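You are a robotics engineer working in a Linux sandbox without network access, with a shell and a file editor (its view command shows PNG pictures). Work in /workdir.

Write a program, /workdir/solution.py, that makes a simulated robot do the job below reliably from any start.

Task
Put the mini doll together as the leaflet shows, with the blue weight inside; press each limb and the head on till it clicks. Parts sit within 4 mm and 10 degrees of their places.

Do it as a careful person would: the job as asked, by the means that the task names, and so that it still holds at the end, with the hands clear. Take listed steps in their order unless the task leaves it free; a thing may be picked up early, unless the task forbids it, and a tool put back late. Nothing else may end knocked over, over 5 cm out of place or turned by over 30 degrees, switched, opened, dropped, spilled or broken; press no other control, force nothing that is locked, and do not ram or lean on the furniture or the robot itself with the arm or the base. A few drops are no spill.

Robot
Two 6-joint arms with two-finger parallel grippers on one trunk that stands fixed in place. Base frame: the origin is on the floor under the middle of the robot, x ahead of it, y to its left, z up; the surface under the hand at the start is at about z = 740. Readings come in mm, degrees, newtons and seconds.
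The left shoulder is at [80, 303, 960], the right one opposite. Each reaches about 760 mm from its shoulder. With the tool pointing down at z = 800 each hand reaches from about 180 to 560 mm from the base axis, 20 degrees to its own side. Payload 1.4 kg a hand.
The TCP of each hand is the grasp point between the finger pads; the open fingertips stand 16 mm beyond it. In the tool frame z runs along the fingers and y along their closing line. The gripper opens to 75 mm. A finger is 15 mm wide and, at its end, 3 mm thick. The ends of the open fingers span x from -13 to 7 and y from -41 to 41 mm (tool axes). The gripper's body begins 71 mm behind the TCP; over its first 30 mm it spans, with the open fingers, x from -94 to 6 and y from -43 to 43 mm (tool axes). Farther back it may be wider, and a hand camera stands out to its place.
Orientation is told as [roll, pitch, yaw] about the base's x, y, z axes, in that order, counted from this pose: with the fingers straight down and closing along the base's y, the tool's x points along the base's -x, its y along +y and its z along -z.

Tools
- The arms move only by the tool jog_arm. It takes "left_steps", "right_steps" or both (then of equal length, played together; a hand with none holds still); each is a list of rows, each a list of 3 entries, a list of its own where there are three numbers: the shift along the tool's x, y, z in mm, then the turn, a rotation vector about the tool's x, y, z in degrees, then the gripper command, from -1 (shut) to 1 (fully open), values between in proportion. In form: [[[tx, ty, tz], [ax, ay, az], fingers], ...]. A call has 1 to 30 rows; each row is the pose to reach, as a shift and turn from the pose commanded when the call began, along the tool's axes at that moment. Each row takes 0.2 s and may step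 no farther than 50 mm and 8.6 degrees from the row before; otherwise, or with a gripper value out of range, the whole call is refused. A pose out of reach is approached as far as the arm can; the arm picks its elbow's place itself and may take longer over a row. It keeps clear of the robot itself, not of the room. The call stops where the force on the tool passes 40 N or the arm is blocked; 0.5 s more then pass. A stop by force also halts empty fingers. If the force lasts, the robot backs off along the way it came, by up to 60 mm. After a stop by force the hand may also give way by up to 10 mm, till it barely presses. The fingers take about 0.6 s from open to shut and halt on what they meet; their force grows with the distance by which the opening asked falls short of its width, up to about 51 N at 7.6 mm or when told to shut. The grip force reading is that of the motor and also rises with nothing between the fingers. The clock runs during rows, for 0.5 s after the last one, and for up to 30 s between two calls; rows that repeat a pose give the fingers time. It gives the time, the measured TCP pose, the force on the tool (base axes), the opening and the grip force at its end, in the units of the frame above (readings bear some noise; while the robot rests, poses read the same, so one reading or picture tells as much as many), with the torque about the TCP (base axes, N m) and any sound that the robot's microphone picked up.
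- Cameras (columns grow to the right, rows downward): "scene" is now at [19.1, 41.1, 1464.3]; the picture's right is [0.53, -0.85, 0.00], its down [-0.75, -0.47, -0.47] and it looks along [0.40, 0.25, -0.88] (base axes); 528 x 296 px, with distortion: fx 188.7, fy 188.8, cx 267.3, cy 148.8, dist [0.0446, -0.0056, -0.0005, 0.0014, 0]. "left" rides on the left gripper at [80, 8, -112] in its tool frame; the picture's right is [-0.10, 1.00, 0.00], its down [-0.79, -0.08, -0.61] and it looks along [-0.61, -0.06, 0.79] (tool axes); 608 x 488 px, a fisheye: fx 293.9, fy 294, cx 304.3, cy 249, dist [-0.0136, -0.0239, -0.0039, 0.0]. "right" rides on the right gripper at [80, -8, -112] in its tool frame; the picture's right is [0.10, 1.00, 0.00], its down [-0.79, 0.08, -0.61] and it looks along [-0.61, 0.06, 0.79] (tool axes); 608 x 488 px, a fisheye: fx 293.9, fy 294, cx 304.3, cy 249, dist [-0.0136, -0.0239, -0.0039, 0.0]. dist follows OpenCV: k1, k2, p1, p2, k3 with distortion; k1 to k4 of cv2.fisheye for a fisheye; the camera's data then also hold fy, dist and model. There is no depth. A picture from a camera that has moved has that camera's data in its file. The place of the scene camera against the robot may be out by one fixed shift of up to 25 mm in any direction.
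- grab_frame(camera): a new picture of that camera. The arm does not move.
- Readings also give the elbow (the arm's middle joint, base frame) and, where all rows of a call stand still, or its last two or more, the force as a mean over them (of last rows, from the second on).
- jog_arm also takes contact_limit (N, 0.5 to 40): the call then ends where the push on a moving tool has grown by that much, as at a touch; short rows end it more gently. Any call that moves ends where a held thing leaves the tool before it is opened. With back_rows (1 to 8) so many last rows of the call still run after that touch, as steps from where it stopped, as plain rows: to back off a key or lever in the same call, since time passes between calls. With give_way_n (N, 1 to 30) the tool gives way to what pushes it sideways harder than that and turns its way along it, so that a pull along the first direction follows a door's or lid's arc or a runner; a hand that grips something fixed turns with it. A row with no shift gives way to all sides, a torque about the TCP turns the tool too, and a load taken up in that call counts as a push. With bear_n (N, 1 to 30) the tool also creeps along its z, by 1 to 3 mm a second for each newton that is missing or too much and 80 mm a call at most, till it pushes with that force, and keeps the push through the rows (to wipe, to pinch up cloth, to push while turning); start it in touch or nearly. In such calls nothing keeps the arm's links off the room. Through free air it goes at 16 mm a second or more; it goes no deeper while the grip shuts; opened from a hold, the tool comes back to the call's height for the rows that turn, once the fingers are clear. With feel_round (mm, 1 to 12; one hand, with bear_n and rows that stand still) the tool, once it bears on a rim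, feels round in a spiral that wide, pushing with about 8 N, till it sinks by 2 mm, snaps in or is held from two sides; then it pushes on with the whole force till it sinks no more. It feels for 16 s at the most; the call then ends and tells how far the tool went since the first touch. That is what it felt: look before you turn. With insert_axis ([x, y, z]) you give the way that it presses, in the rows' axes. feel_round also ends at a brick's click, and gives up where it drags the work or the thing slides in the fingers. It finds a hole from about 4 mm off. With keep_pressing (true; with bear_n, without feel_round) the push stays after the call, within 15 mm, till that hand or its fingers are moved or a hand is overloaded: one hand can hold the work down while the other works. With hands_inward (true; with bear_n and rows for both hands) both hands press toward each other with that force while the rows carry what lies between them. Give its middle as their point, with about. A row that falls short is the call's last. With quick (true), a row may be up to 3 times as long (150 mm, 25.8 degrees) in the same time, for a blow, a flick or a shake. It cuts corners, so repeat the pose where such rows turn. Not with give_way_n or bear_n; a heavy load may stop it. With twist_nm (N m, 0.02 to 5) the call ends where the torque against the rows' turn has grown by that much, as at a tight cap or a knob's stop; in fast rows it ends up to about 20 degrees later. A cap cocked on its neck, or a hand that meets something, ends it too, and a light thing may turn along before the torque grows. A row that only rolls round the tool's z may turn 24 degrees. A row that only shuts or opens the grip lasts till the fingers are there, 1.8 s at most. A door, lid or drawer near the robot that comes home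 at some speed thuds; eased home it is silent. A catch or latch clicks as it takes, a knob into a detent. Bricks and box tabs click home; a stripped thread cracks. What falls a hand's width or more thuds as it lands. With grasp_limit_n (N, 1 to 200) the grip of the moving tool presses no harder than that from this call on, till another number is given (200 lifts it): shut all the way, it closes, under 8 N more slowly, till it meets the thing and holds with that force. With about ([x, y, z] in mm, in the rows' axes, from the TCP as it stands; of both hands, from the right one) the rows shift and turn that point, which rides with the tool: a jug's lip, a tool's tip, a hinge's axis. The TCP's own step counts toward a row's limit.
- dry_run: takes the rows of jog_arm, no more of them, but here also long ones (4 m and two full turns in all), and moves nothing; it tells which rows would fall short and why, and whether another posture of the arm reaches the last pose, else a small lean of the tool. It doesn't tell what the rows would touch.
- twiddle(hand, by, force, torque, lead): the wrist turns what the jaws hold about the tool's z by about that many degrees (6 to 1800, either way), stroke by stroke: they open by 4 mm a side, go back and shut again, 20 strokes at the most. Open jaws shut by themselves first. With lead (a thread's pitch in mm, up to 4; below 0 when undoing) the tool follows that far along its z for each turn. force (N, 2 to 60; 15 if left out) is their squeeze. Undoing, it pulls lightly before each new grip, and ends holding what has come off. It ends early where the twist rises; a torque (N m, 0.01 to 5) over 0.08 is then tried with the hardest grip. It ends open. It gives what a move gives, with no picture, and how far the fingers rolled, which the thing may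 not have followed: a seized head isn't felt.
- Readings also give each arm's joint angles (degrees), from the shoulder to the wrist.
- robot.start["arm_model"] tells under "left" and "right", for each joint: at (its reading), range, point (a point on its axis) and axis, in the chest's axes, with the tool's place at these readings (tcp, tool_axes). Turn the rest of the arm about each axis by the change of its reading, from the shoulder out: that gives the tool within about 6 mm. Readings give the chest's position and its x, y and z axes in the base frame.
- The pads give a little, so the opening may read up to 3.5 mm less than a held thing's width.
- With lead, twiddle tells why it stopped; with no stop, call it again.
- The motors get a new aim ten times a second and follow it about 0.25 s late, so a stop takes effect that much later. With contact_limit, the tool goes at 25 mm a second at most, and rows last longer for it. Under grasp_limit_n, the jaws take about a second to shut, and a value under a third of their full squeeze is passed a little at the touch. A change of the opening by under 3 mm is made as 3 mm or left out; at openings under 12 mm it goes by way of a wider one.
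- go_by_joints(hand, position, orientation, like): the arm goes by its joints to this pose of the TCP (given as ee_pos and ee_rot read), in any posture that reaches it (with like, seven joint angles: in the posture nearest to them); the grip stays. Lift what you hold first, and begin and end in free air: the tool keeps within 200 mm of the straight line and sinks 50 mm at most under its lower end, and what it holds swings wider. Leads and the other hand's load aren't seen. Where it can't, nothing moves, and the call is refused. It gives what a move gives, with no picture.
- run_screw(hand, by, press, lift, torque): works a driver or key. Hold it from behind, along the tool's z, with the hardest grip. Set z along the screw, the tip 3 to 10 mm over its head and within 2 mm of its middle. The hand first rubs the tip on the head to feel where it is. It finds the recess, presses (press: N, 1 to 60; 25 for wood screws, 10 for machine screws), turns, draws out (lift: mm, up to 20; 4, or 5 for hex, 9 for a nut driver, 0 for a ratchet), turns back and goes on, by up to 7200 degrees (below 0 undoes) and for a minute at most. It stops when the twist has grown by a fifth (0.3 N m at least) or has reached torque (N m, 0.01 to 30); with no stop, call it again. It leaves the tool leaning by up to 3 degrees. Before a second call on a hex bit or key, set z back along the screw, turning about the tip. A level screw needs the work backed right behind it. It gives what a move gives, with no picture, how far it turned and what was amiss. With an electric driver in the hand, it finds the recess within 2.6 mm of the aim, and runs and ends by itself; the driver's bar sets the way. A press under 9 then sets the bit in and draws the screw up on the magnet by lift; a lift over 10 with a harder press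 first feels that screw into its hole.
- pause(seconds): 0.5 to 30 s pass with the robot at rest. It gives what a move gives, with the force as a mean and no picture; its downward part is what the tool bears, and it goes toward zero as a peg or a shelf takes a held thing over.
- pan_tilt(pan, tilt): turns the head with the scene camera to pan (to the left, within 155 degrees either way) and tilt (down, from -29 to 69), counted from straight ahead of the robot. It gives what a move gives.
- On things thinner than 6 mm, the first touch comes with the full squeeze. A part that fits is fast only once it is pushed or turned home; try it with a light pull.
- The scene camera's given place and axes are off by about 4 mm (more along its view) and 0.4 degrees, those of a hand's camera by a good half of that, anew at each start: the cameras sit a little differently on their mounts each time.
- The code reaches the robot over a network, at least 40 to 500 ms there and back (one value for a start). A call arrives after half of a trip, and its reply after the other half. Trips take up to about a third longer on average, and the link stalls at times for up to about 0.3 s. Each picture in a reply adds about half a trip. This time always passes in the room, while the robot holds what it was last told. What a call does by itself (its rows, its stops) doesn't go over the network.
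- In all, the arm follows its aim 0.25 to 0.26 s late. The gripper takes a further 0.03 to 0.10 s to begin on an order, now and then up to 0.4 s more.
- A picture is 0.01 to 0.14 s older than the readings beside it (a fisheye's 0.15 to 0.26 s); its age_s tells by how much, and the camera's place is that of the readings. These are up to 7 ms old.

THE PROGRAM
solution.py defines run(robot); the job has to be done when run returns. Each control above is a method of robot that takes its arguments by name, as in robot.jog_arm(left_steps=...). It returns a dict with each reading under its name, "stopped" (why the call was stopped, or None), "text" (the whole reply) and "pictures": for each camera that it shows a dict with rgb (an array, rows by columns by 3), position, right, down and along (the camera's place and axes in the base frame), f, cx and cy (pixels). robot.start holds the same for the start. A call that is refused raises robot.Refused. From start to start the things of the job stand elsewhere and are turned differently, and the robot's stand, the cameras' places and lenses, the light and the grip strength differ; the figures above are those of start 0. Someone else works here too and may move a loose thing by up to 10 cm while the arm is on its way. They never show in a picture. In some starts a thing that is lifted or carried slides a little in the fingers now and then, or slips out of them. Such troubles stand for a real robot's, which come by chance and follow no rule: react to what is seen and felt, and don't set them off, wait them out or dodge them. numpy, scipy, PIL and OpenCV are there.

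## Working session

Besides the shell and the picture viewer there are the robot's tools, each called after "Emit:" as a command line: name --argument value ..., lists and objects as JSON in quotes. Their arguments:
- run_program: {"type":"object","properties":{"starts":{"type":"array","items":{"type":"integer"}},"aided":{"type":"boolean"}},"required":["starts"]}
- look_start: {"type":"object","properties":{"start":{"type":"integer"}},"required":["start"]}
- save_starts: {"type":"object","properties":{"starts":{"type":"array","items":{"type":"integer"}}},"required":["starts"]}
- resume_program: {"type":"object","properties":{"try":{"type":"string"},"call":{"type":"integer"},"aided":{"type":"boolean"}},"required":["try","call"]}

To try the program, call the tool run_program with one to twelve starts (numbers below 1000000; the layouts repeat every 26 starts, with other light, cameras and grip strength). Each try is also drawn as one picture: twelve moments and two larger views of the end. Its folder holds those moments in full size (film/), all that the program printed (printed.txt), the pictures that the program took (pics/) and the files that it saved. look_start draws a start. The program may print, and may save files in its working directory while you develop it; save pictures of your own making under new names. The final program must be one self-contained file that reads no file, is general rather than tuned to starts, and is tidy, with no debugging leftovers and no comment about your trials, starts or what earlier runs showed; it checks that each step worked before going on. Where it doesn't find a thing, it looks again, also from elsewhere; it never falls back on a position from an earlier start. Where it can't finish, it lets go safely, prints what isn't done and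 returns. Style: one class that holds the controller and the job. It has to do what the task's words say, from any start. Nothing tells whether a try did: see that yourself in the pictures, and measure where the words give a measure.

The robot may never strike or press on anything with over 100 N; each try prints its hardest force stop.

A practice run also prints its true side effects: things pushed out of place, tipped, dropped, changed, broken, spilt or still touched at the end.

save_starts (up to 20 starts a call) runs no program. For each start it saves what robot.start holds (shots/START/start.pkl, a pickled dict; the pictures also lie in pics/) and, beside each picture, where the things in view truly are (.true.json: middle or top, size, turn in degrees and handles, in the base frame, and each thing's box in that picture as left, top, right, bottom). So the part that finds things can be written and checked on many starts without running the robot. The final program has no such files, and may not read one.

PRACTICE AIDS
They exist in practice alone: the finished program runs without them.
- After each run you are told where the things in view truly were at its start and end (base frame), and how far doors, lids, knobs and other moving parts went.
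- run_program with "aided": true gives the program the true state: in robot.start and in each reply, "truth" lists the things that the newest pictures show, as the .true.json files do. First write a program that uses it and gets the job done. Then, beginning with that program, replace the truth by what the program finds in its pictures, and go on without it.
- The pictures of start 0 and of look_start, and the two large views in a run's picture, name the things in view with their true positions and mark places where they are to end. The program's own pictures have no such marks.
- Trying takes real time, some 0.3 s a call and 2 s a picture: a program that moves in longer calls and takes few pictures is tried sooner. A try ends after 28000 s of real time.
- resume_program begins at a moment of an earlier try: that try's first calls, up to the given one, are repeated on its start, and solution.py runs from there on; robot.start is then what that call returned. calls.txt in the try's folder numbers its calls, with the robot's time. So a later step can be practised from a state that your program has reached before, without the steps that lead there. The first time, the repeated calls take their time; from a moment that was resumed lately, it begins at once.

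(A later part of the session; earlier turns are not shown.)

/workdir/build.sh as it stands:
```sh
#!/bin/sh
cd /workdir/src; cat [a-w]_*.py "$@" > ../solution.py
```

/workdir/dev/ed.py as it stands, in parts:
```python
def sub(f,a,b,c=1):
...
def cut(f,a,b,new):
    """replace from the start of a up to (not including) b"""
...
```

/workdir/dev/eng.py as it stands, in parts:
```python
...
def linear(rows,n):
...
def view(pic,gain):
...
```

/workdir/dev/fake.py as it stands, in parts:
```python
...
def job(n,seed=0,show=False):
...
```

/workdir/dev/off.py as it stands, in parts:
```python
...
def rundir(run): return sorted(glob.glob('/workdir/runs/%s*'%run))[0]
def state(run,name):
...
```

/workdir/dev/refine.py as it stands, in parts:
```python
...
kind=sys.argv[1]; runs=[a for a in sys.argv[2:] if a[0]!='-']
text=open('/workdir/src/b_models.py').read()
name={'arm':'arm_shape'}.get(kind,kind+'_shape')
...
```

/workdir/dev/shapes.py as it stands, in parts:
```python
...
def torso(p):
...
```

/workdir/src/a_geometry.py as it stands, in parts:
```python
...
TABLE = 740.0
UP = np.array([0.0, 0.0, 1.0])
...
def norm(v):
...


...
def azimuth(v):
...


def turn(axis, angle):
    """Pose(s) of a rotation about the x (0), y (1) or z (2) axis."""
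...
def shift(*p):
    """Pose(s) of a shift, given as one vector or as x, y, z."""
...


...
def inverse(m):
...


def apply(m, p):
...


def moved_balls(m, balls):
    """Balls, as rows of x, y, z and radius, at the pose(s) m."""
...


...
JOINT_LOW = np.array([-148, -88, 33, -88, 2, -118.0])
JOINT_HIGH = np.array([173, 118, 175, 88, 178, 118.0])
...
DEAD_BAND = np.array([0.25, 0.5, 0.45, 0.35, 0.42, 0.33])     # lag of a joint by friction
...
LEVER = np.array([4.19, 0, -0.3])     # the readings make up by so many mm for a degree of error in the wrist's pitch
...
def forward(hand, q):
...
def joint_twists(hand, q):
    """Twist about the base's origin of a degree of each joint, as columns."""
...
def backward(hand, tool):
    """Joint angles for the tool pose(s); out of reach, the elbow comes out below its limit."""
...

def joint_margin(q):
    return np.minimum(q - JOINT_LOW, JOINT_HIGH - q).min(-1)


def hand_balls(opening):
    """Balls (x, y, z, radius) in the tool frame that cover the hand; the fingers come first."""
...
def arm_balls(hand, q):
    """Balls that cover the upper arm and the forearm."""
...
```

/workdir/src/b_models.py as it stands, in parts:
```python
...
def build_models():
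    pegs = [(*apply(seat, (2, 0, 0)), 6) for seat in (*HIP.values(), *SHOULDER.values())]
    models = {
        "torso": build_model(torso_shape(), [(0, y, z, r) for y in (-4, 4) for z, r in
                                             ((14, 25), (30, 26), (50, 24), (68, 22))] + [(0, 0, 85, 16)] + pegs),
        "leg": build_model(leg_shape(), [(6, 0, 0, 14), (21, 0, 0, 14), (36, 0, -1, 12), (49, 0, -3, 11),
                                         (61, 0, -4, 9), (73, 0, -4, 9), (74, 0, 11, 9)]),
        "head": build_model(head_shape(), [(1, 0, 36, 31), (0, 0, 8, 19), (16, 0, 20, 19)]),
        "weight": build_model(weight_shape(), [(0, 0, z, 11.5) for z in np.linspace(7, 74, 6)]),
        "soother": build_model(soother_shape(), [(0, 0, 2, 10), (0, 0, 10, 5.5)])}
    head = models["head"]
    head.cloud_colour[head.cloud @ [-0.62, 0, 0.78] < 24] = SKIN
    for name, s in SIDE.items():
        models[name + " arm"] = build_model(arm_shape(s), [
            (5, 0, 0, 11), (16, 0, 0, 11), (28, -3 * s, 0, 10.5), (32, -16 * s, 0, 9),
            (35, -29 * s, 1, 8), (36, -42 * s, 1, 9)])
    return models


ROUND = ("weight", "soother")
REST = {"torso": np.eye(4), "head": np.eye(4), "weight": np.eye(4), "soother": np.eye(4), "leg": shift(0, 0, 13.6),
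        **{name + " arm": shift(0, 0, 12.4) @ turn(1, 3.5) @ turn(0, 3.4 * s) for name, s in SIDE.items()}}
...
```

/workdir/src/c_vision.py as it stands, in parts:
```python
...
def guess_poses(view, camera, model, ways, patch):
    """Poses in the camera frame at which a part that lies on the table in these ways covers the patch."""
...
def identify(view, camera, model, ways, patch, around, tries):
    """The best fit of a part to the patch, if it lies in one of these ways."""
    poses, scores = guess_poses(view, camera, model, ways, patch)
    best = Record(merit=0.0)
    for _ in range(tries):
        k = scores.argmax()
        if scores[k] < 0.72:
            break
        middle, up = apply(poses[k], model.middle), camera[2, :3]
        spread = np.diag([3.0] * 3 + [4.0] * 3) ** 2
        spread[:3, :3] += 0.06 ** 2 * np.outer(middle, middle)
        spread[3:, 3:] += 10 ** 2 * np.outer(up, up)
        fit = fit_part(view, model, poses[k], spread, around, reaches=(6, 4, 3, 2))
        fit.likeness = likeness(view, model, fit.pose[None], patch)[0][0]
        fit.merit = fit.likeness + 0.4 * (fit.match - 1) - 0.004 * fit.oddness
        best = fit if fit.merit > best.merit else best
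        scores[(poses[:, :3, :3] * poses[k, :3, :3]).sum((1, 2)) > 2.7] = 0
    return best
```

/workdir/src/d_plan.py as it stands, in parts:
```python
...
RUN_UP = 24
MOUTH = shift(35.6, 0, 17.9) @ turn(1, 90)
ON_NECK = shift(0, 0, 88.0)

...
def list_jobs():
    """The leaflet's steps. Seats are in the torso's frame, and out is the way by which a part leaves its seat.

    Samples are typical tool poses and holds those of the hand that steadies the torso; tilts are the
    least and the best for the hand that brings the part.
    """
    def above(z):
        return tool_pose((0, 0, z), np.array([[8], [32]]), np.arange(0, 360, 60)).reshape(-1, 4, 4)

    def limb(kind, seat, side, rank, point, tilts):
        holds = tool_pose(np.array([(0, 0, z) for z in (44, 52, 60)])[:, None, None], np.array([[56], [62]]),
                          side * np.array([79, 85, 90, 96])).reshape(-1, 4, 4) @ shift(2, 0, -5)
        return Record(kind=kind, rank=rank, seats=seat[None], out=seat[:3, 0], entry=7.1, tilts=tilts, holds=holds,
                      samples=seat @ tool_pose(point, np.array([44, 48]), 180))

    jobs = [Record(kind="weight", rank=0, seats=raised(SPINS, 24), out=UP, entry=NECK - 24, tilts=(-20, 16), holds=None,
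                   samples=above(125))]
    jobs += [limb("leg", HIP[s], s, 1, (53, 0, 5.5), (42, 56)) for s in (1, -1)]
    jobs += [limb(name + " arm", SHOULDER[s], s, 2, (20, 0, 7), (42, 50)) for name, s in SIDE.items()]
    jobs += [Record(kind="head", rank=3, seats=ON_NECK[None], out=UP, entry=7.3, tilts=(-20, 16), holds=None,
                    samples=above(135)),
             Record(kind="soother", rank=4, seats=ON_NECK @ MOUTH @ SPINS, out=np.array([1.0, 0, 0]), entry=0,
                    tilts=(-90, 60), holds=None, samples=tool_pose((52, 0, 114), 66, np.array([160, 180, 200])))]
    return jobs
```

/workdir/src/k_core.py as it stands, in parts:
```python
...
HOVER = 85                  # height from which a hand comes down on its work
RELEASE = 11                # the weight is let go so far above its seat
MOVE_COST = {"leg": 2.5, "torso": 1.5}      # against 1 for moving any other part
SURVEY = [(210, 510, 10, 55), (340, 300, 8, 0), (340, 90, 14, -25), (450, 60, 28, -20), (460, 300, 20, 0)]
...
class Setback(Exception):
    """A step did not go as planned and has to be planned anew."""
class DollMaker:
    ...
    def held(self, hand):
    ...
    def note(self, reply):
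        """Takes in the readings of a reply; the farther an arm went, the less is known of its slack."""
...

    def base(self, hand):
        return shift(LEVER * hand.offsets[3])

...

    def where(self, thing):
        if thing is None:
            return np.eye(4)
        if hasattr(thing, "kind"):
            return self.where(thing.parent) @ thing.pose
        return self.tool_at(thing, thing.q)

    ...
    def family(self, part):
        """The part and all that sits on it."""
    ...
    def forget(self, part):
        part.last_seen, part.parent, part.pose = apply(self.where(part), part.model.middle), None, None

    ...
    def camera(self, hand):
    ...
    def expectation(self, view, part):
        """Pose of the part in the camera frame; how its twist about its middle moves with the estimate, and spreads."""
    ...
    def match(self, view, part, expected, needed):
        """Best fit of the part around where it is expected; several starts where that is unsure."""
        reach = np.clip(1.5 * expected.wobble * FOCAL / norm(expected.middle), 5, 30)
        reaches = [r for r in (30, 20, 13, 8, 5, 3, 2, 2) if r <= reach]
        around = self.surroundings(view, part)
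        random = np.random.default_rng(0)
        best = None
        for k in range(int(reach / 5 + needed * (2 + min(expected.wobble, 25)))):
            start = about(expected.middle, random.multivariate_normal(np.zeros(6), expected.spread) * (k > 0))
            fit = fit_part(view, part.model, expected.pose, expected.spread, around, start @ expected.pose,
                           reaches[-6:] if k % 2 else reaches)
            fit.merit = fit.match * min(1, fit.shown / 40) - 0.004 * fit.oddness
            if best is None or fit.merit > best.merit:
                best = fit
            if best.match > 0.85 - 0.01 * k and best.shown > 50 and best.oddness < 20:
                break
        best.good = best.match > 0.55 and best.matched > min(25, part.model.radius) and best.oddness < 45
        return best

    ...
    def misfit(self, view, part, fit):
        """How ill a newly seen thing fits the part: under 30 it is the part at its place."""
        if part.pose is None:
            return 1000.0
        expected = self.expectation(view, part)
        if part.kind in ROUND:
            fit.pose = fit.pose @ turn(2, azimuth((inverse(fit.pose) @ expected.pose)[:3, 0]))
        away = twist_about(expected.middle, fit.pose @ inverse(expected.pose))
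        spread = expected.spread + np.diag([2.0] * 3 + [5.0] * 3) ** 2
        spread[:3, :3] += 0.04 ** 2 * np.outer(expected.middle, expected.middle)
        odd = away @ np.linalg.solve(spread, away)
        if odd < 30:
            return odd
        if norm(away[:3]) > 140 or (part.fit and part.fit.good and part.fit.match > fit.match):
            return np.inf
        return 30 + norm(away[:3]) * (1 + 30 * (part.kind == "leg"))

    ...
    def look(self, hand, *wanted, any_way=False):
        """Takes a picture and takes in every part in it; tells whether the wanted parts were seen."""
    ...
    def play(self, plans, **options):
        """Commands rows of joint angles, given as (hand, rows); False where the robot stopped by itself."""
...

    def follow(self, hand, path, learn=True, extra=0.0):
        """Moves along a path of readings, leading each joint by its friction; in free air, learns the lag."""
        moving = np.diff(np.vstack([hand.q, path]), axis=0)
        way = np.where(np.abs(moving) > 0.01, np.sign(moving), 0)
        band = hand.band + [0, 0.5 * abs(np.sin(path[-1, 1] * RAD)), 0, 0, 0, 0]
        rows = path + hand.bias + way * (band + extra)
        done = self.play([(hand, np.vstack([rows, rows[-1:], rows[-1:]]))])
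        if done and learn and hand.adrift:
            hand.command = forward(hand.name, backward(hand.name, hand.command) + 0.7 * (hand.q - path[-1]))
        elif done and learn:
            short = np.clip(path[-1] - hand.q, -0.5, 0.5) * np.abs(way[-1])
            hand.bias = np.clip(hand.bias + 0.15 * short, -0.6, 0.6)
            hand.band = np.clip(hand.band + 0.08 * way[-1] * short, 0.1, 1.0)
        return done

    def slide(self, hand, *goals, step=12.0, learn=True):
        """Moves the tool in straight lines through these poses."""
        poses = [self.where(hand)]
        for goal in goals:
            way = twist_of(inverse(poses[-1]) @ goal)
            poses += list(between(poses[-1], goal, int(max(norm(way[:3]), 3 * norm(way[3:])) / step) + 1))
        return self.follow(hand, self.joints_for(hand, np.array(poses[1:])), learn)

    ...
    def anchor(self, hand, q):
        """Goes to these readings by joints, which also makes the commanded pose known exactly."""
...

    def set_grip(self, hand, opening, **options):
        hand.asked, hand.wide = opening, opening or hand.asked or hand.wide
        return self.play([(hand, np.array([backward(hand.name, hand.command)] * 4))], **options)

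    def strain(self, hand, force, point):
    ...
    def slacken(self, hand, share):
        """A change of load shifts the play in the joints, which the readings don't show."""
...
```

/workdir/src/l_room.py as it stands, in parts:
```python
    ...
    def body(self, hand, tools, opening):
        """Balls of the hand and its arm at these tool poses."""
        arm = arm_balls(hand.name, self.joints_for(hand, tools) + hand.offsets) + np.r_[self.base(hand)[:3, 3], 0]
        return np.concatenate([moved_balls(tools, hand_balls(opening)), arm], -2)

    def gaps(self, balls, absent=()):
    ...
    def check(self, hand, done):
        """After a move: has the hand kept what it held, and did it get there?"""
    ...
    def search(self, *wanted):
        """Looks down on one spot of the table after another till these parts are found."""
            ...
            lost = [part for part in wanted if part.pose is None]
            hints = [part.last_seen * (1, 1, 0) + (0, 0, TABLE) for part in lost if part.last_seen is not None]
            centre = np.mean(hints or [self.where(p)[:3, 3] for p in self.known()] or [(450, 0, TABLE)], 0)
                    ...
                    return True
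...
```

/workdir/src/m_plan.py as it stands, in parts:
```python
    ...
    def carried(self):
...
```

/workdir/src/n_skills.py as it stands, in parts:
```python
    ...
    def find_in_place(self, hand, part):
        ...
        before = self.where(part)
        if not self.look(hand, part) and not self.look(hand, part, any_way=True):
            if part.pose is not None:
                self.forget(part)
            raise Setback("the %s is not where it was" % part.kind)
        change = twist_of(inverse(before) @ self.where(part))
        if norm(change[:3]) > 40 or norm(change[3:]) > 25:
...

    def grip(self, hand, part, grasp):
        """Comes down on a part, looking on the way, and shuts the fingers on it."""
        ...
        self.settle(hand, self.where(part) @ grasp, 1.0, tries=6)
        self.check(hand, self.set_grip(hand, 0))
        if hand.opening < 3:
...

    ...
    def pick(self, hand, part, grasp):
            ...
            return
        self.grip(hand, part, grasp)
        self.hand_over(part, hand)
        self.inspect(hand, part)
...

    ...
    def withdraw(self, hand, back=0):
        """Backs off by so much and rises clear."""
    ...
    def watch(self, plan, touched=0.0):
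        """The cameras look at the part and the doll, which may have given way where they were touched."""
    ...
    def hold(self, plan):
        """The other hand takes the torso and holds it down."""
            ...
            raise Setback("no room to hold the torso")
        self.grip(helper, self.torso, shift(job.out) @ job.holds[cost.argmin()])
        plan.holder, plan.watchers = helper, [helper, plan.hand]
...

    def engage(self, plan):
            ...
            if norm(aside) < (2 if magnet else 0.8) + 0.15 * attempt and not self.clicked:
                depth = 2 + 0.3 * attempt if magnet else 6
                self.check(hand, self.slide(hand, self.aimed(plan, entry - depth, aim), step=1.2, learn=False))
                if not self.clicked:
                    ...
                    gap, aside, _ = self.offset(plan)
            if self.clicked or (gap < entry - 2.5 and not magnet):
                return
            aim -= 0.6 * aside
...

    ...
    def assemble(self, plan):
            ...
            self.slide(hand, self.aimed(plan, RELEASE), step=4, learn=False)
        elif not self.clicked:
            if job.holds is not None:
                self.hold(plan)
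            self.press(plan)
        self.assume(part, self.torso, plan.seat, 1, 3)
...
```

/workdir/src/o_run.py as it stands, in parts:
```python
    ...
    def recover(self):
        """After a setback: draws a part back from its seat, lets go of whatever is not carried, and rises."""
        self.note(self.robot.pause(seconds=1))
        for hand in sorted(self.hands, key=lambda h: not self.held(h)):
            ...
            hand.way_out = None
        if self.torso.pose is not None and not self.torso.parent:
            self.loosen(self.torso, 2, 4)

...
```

```bash
cd /workdir/dev; cat fake.py fall.py
```

```text
from off import *
import time,traceback
class Fake(DollMaker):
    def setup(s,n,seed=0):
        s.room,poses=pickle.load(open('/workdir/tmp/room%d.pkl'%n,'rb')); s.log=[]; s.n=n; s.film=[]; s.random=np.random.default_rng(seed); s.calls=0; s.looks=0
        T=truth(n); d=np.median([min((p[:3,3]-P[:3,3] for k,P in T),key=norm) for p in poses if p is not None],0)*(1,1,0)
        for p,P in zip(s.parts,poses):
            if P is None: P=shift(d)@max((Q for k,Q in T if k==p.kind),key=lambda Q:min(norm(Q[:3,3]+d-x[:3,3]) for x in poses if x is not None))
            P=shift(P[0,3],P[1,3],TABLE)@turn(2,azimuth(P[:3,0]))@REST[p.kind]; s.assume(p,None,P,1,1)
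        for h in s.hands: h.q=s.joints_for(h,s.home(h)); h.command=forward(h.name,h.q); h.parked=True; h.adrift=False; h.band*=0; h.view=Record(focal=np.array([294., 294]), centre=np.array([304., 246]), lens=[0, -.0039, -.0239, -.0136, 1], green=np.zeros((488, 608)))
    def survey(s): pass
    def refresh_map(s): pass
    def put_on_table(s,part):
        P=s.where(part)
        if (P@inverse(REST[part.kind]))[2,2]>.9: part.pose=shift(P[0,3],P[1,3],TABLE)@turn(2,azimuth(P[:3,0]))@REST[part.kind]
    def look(s,hand,*w,**k):
        s.looks+=1
        for p in s.parts: p.fit=Record(good=True)
        return True
    def follow(s,hand,path,learn=True,extra=0):
        s.calls+=1; m=joint_margin(path).min()
        if m<0: s.log.append('LIMIT%.0f'%m)
        hand.q=path[-1].copy(); hand.command=forward(hand.name,hand.q); hand.opening=hand.asked or hand.opening; return True
    def play(s,plans,**o): s.clicked=True; return True
    def watch(s,plan,t=0):
        s.looks+=2
        if plan.part is s.soother and s.offset(plan)[0]<1: s.clicked=True
    def strain(s,*a): return np.zeros(6)
    def set_grip(s,hand,o,**k): hand.opening=o or max(hand.asked-26,8); hand.asked=o; return True
    def shot(s): s.film.append(([(p.kind,moved_balls(s.where(p),p.model.balls)) for p in s.known()],[s.body(h,s.where(h),h.opening) for h in s.hands],s.log[-1]))
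    def pick(s,hand,part,grasp):
        s.log.append('%s:%s(%d)'%(hand.name[0].upper(),part.kind.replace('left ','l').replace('right ','r'),round(float(tilt_of(s.where(part)@grasp))))); super().pick(hand,part,grasp); s.shot()
    def put_down(s,hand,part,st):
        s.log[-1]+='>%d,%d,%d'%(st[0,3],st[1,3],azimuth(st[:3,0])); super().put_down(hand,part,st); s.shot()
    def engage(s,plan):
        super().engage(plan); s.log[-1]+='*%d%s'%(tilt_of(s.where(plan.hand)),'' if len(plan.watchers)>1 else ' NOOBS'); s.shot()
        g=ball_gaps(*[s.body(h,s.where(h),h.opening) for h in s.hands]).min()
        if g<10: s.log.append('ARMS%.0f'%g)
    def route(s,hand,goal):
        path=super().route(hand,goal); c=s.clearance(hand,path).min()
        if c<3:
            cs=s.clearance(hand,path); k=cs.argmin(); b=s.body(hand,forward(hand.name,path[k]),hand.opening if s.held(hand) else hand.asked); room,parts=s.gaps(b,s.family(s.held(hand)) if s.held(hand) else ()); o=s.other(hand)
            s.log.append('CLOSE%.0f[%s %d/%d room%.0f %s%.0f arms%.0f]'%(c,hand.name[0],k,len(path),room,s.parts[parts.argmin()].kind,parts.min(),ball_gaps(b,s.body(o,s.where(o),o.opening)).min()))
        return path
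def draw(s):
    ims=[]
    for parts,hands,name in s.film:
        r=s.room; im=cv2.resize(np.dstack([(r.tall<0)*155,(r.edge>0)*60+r.flat*30,r.flat*(r.edge<=0)*100]).astype(np.uint8)[10:95,45:145],None,fx=4,fy=4,interpolation=0)
        def circ(b,c,t): 
            for x,y,z,q in b: cv2.circle(im,(int((y+455)*.4),int((x+5)*.4)),int(q*.4),c,t)
        for k,b in parts: circ(b,{'weight':(255,100,0),'soother':(255,255,0),'torso':(255,255,255),'head':(50,80,160)}.get(k,(120,160,255)),-1)
        for b in hands: circ(b[::2],(160,160,160),1)
        ims.append(im[::-1,::-1].copy())
    sheet(ims,[f[2] for f in s.film],n=5)
def job(n,seed=0,show=False):
    s=maker(survey_replies(0)[0],Fake); s.setup(n,seed); t=time.time()
    try:
        for i in range(24):
            if not s.jobs: break
            plan=s.prepare()
            if plan: s.assemble(plan)
    except Setback as e:
        s.log.append('SETBACK %s'%e)
        if show: traceback.print_exc()
    print('%2d %3.0fs moves %d left %d |'%(n,time.time()-t,sum('>' in l for l in s.log),len(s.jobs)),' '.join(s.log),flush=True)
    if show: draw(s); print(s.calls,s.looks)
    return s
def j2(n): job(n%26,n//26)
if __name__=='__main__':
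    if len(sys.argv)==2: job(int(sys.argv[1])%26,int(sys.argv[1])//26,True)
    else:
        from multiprocessing import Pool
        Pool(2).map(j2,[int(a) for a in sys.argv[1:]] or range(26),1)
from fake import *
import fake
CASES={'weight':(2,turn(1,90)),'leg':(3,turn(0,100)),'arm':(5,turn(0,180)),'head':(1,turn(1,-100)@turn(2,40)),'torso':(0,turn(1,-90)),'soother':(7,turn(1,113))}
class Fallen(Fake):
    def setup(s,n,seed=0):
        super().setup(n,seed); k,R=CASES[CASE[0]]; p=s.parts[k]; m=apply(p.pose,p.model.middle)
        P=turn(2,s.random.uniform(0,360)+n*50)@R; P=shift(*(m-apply(P,p.model.middle))[:2],TABLE-apply(P,p.model.hull)[:,2].min())@P; p.pose=P
    def put_on_table(s,part):
        P=s.where(part); Q=P@inverse(REST[part.kind]); a=np.arccos(min(Q[2,2],1))/RAD
        if a>1: s.log[-1]+='(tip%d)'%a
        if a<SETTLES[part.kind]+1: part.pose=shift(P[0,3],P[1,3],TABLE)@turn(2,np.arctan2(Q[1,0]-Q[0,1],Q[0,0]+Q[1,1])/RAD)@REST[part.kind]
    def find_in_place(s,hand,part): pass
fake.Fake=Fallen; CASE=[None]
def j(a):
    CASE[0]=a[0]; import io,contextlib; f=io.StringIO()
    with contextlib.redirect_stdout(f): s=job(a[1])
    key={'arm':'larm'}.get(a[0],a[0]); print(a[0],f.getvalue().split('|')[0],*[l for l in s.log if key in l or 'SETB' in l],flush=True)
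from multiprocessing import Pool
Pool(2).map(j,[(c,n) for c in sys.argv[1].split(',') for n in map(int,sys.argv[2:])],1)
```

```bash
cd /workdir/dev; ls -t *.py | head -14; for f in $(ls -t t6[5-9].py t6[0-2].py 2>/dev/null | head -4); do echo "--- $f"; cat $f; done
```

```text
t64.py
t63.py
t61.py
t62.py
ba2.py
meas.py
t60.py
fall.py
t56.py
reg.py
t55.py
t54.py
t53.py
t52.py
--- t61.py
import ba2
from ba2 import *
def jac(name,q):
    J=adjoint(shift(-forward(name,q)[:3,3]))@joint_twists(name,q); return J/RAD*np.array([.001]*3+[RAD]*3)[:,None]
def lin(lam,rows=6,cols=6,at=0):
    def m(name,q,t,o):
        J=jac(name,q+at*t[:6])[:rows,:cols]; e=np.r_[t[6:9]/1000,0,0,0][:rows]; dq=np.zeros(6); dq[:cols]=J.T@np.linalg.solve(J@J.T+lam**2*np.eye(rows),e)/RAD
        return forward(name,q+t[:6]+dq)
    return m
P=np.r_[1.5,1.5,1.5,4,2.8,2.8,30,30,30]
M=dict(l0=lin(0),l2=lin(.02),l4=lin(.04),l0at=lin(0,at=1),l3at=lin(.03,at=1),p33=lin(0.01,3,3))
for k,v in M.items(): setattr(ba2,'m_'+k,v); setattr(ba2,'P_'+k,P)
many(list(M),(24,))
--- t62.py
from ba2 import *
r=solve(24,m_base,P_base,SL=np.array([5]*3+[1.]*3)); print(r.th.round(1),r.cost)
M=nominal_mount('040_start24','left')@pose_of(r.th[0][-6:]); last=None; rows=[]
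for o,C,s in zip(r.pics,r.cams,r.sl):
    if o['h']==0 and len(o['fits'])>=3:
        T=C@inverse(M); F=forward('left',o['q']); Pm=m_base('left',o['q'],r.th[0],o)
        if last is None or norm(o['q']-last)>25: rows.append((o['q'][0],o['run'][:3],o['n'],o['q'].round(),'err',twist_about(F[:3,3],T@inverse(F)).round(1),'res',twist_about(F[:3,3],T@inverse(Pm)).round(1),o['load'] or ''))
        last=o['q']
for x in sorted(rows,key=lambda x:x[0]): print(*x[1:])
--- t60.py
from off import *
run=sys.argv[1]; last=[None,None]
for f in sorted(glob.glob(rundir(run)+'/dbg/0*.pic')):
    n=int(f[-8:-4]); st=pickle.loads(pickle.loads(open(f[:-4]+'.pkl','rb').read())[1])
    for h in st['hands']:
        if last[h.index] is not None and norm(h.q-last[h.index][1].q)>40:
            m,g=last[h.index]; print(m,h.name[0],g.q.round(),'off',g.offsets.round(1),'slack',twist_of(g.slack).round(1),'mount',g.mount[:3,3].round(1))
        last[h.index]=(n,h)
```

```bash
cd /workdir; cp -r src old/src_3002; cd dev; cat > e70.py <<'EOF'
from ed import *
# arm model
sub('a_geometry.py','''def joint_margin(q):''','''def joint_drift(hand, q, way):
    """Change of the joints that would shift the tool by way, if all stayed linear."""
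    q = np.clip(q, (-170, -90, 24, -120, 15, -170), (175, 130, 180, 120, 165, 170))
    return 100 * (backward(hand, shift(way / 100) @ forward(hand, q)) - q)


def joint_margin(q):''')
cut('k_core.py','''    def base(self, hand):''','''    def where(self, thing):''','''    def true_joints(self, hand, q):
        """The angles that the joints truly have at these readings."""
        return q + hand.offsets + joint_drift(hand.name, q + hand.offsets, LEVER * hand.offsets[3])

    def axes(self, hand):
        """Twist about the base's origin of a degree of each reading, as columns."""
        joints = self.true_joints(hand, hand.q + 0.1 * np.eye(7, 6, -1))
        return joint_twists(hand.name, joints[0]) @ (joints[1:] - joints[0]).T / 0.1

    def tool_at(self, hand, q):
        return forward(hand.name, self.true_joints(hand, q)) @ hand.slack

    def joints_for(self, hand, tool):
        """The readings at which the tool truly has this pose; out of reach, the elbow's is 0."""
        shape, tool = tool.shape[:-2], tool.reshape(-1, 4, 4) @ inverse(hand.slack)
        q = backward(hand.name, shift(-LEVER * hand.offsets[3]) @ tool) - hand.offsets
        near = np.flatnonzero(joint_margin(q) > -20)
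        wanted = backward(hand.name, tool[near])
        for share in (1, 0.7, 0.8, 0.8):
            miss = wanted - self.true_joints(hand, q[near])
            q[near] += share * miss
        q[near[(norm(miss) > 1.5) | (wanted[:, 2] < 22)], 2] = 0
        return q.reshape(shape + (6,))

''')
sub('l_room.py','''        arm = arm_balls(hand.name, self.joints_for(hand, tools) + hand.offsets) + np.r_[self.base(hand)[:3, 3], 0]
        return np.concatenate([moved_balls(tools, hand_balls(opening)), arm], -2)''','''        return np.concatenate([moved_balls(tools, hand_balls(opening)),
                               arm_balls(hand.name, backward(hand.name, tools))], -2)''')
# resting
sub('k_core.py','''    def follow(self, hand, path, learn=True, extra=0.0):''','''    def rest(self):
        """Waits till arms and fingers have stopped creeping."""
        for _ in range(8):
            before = np.array([[*hand.q, hand.opening / 5] for hand in self.hands])
            self.note(self.robot.pause(seconds=0.5))
            if np.abs(before - [[*hand.q, hand.opening / 5] for hand in self.hands]).max() < 0.1:
                return

    def follow(self, hand, path, learn=True, extra=0.0):''')
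sub('k_core.py','''        if done and learn and hand.adrift:
''','''        if done and learn and (np.abs(path[-1] - hand.q) > DEAD_BAND).any():
            self.rest()
        if done and learn and hand.adrift:
''')
sub('k_core.py','''        """Moves the tool in straight lines through these poses."""''','''        """Moves the tool in straight lines through these poses, as far as the joints allow."""''')
sub('k_core.py','''        return self.follow(hand, self.joints_for(hand, np.array(poses[1:])), learn)''','''        path = self.joints_for(hand, np.array(poses[1:]))
        count = np.cumprod(joint_margin(path) > min(joint_margin(hand.q), 0) - 2).sum()
        return count > 0 and self.follow(hand, path[:count], learn) and count == len(path)''')
sub('k_core.py','''        best.good = best.match > 0.55 and best.matched > min(25, part.model.radius) and best.oddness < 45''','''        best.good = (best.match > max(0.55 - best.matched / 2000, 0.42) and best.oddness < 45
                     and best.matched > min(25, part.model.radius))''')
sub('k_core.py','''        part.last_seen, part.parent, part.pose = apply(self.where(part), part.model.middle), None, None''','''        part.last_seen, part.parent, part.pose = self.where(part), None, None''')
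sub('l_room.py','''            hints = [part.last_seen * (1, 1, 0) + (0, 0, TABLE) for part in lost if part.last_seen is not None]''','''            hints = [np.r_[apply(part.last_seen, part.model.middle)[:2], TABLE] for part in lost
                     if part.last_seen is not None]''')
sub('k_core.py','''        if part.pose is None:
            return 1000.0
        expected = self.expectation(view, part)
        if part.kind in ROUND:
            fit.pose = fit.pose @ turn(2, azimuth((inverse(fit.pose) @ expected.pose)[:3, 0]))
''','''        last = part.last_seen if part.pose is None else self.where(part)
        if part.kind in ROUND and last is not None:
            fit.pose = fit.pose @ turn(2, azimuth((inverse(self.camera(view.hand) @ fit.pose) @ last)[:3, 0]))
        if part.pose is None:
            return 1000.0
        expected = self.expectation(view, part)
''')
sub('b_models.py','''            (35, -29 * s, 1, 8), (36, -42 * s, 1, 9)])
    return models''','''            (35, -29 * s, 1, 8), (36, -42 * s, 1, 9)])
    for kind, model in models.items():
        model.up = REST[kind][2, :3]
    return models''')
sub('c_vision.py','''    poses, scores = guess_poses(view, camera, model, ways, patch)
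    best''','''    poses, scores = guess_poses(view, camera, model, ways, patch)
    unusual = 0.04 * (ways[:, 2, :3] @ model.up < 0.9)
    best''')
sub('c_vision.py','''        k = scores.argmax()
''','''        k = (scores - unusual).argmax()
''')
sub('c_vision.py','''0.4 * (fit.match - 1) - 0.004 * fit.oddness
''','''0.4 * (fit.match - 1) - 0.004 * fit.oddness - unusual[k]
''')
# gentle grip
sub('k_core.py','''    def set_grip(self, hand, opening, **options):
        hand.asked, hand.wide = opening, opening or hand.asked or hand.wide
        return self.play([(hand, np.array([backward(hand.name, hand.command)] * 4))], **options)
''','''    def set_grip(self, hand, opening, squeeze=FIRM):
        hand.asked, hand.wide = opening, opening or hand.asked or hand.wide
        done = self.play([(hand, np.array([backward(hand.name, hand.command)] * 4))], grasp_limit_n=squeeze)
        if squeeze < FIRM:
            self.rest()
        return done
''')
sub('k_core.py','''MOVE_COST = {''','''FIRM = 200                  # no limit to the grip
MOVE_COST = {''')
sub('n_skills.py','''    def grip(self, hand, part, grasp):''','''    def gentle(self, part):
        """The squeeze with which a part is carried."""
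        return 3 if part is self.soother else min(5 + 2 * len(self.family(part)), 16)

    def grip(self, hand, part, grasp, squeeze):''')
sub('n_skills.py','''        self.check(hand, self.set_grip(hand, 0))''','''        self.check(hand, self.set_grip(hand, 0, squeeze))''')
sub('n_skills.py','''        self.grip(hand, part, grasp)
''','''        self.grip(hand, part, grasp, self.gentle(part))
''')
sub('n_skills.py','''job.holds[cost.argmin()])''','''job.holds[cost.argmin()], FIRM)''')
sub('n_skills.py','''        if not self.look(hand, part) and not self.look(hand, part, any_way=True):
            if part.pose is not None:
                self.forget(part)
            raise Setback("the %s is not where it was" % part.kind)
''','''        if not self.look(hand, part):
            self.slacken(hand, 4)
            if not self.look(hand, part, any_way=True):
                if part.pose is not None:
                    self.forget(part)
                raise Setback("the %s is not where it was" % part.kind)
''')
sub('n_skills.py','''                depth = 2 + 0.3 * attempt if magnet else 6
''','''                depth = 1.5 + 0.2 * attempt if magnet else 6
''')
sub('n_skills.py','''            if self.clicked or (gap < entry - 2.5 and not magnet):
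                return''','''            if self.clicked or (gap < 1 and norm(aside) < 2.3 if magnet else gap < entry - 2.5):
                return''')
sub('n_skills.py','''        elif not self.clicked:
            if job.holds is not None:
                self.hold(plan)
''','''        elif part is not self.soother and not self.clicked:
            self.check(hand, self.set_grip(hand, 0))
            self.watch(plan, 0.5)
            if job.holds is not None:
                self.hold(plan)
''')
sub('d_plan.py','''MOUTH = shift(35.6, 0, 17.9) @ turn(1, 90)
ON_NECK = shift(0, 0, 88.0)''','''MOUTH = shift(35.6, 0, 17.6) @ turn(1, 90)
ON_NECK = shift(0, 0, 87.4)''')
sub('d_plan.py','''out=UP, entry=7.3,''','''out=UP, entry=7.9,''')
cut('o_run.py','''        self.note(self.robot.pause(seconds=1))''','''        if self.torso.pose is not None and not self.torso.parent:''','''        self.rest()
        for hand in sorted(self.hands, key=lambda h: not self.held(h)):
            if self.held(hand) and hand.opening < 3:
                self.forget(self.held(hand))
            if hand.asked == 0 and not self.held(hand):
                self.play([(hand, np.linspace(backward(hand.name, hand.command), hand.q, 5))])
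                self.set_grip(hand, hand.wide)
            if hand.way_out is not None:
                self.slide(hand, shift(hand.way_out) @ self.where(hand), step=4)
            if self.held(hand):
                self.set_grip(hand, 0, self.gentle(self.held(hand)))
            if self.where(hand)[2, 3] < TABLE + 2 * HOVER:
                self.withdraw(hand)
            if hand.adrift:
                self.anchor(hand, np.clip(hand.q, JOINT_LOW + 2, JOINT_HIGH - 2))
            hand.way_out = None
''')
EOF
python3 e70.py; sed -i 's/def set_grip(s,hand,o,\*\*k)/def set_grip(s,hand,o,*a,**k)/' fake.py; export OMP_NUM_THREADS=1 OPENBLAS_NUM_THREADS=1
cat > t70.py <<'EOF'
from off import *
import time
s=state('040_start24','P0010' if 0 else os.path.basename(sorted(glob.glob(rundir('040_start24')+'/dbg/P*.pkl'))[3])[:-4])
rng=np.random.default_rng(0)
for off4 in (8,-8,3,-3):
    h=s.hands[0]; h.offsets[3]=off4
    q=rng.uniform([-40,-20,35,-80,25,-100],[70,100,150,80,155,100],(20000,6)); T=s.tool_at(h,q); t=time.time(); q2=s.joints_for(h,T); t=time.time()-t
    ok=(q2[:,2]>0)&(T[:,2,3]>745)&(T[:,0,3]>200); e=norm((s.tool_at(h,q2)-T)[:,:3,3]); inr=(T[:,2,3]>745)&(T[:,0,3]>200)
    print(off4,'%.2fs'%t,'flagged',1-ok.sum()/inr.sum(),'err pct',np.percentile(e[ok&(joint_margin(q2)>0)],[50,90,99,100]),'q3 of flagged',np.percentile(q[inr&~ok,2],[10,50,90]) if (inr&~ok).any() else '')
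EOF
python3 t70.py
```

```text
8 0.11s flagged 0.0470784375992378 err pct [0.   0.01 0.1  1.29] q3 of flagged [36.03 39.45 43.91]
-8 0.12s flagged 0.0008343763037129692 err pct [0.   0.39 1.51 1.74] q3 of flagged [38.18 46.45 53.62]
3 0.12s flagged 0.0005657479996766801 err pct [0.   0.   0.   0.78] q3 of flagged [35.11 42.19 54.53]
-3 0.11s flagged 0.0 err pct [0.   0.01 0.15 0.85] q3 of flagged 
```

```bash
cd /workdir; ./build.sh x_dev.py; python3 -c "import solution"; cd dev; export OMP_NUM_THREADS=1 OPENBLAS_NUM_THREADS=1; time python3 fake.py 0 5 | cut -c1-400
```

```text
 0  18s moves 2 left 0 | R:torso(24)>493,-74,-168 L:weight(40)*40 R:leg(48)*47 L:leg(48)*48 L:rarm(48)*44 L:larm(32)>372,73,-106 R:larm(48)*44 L:head(40)*40 L:soother(-24)*66
 5  20s moves 4 left 0 | L:torso(8)>482,77,179 L:weight(16)*15 R:leg(48)*48 L:leg(48)*47 L:rarm(48)*44 R:larm(48)>519,-9,-80 R:larm(48)*44 R:head(56)>464,-91,90 L:head(24)*23 R:soother(40)>605,-210,76 R:soother(-24)*65
real	0m20.554s
user	0m37.627s
sys	0m0.800s
```

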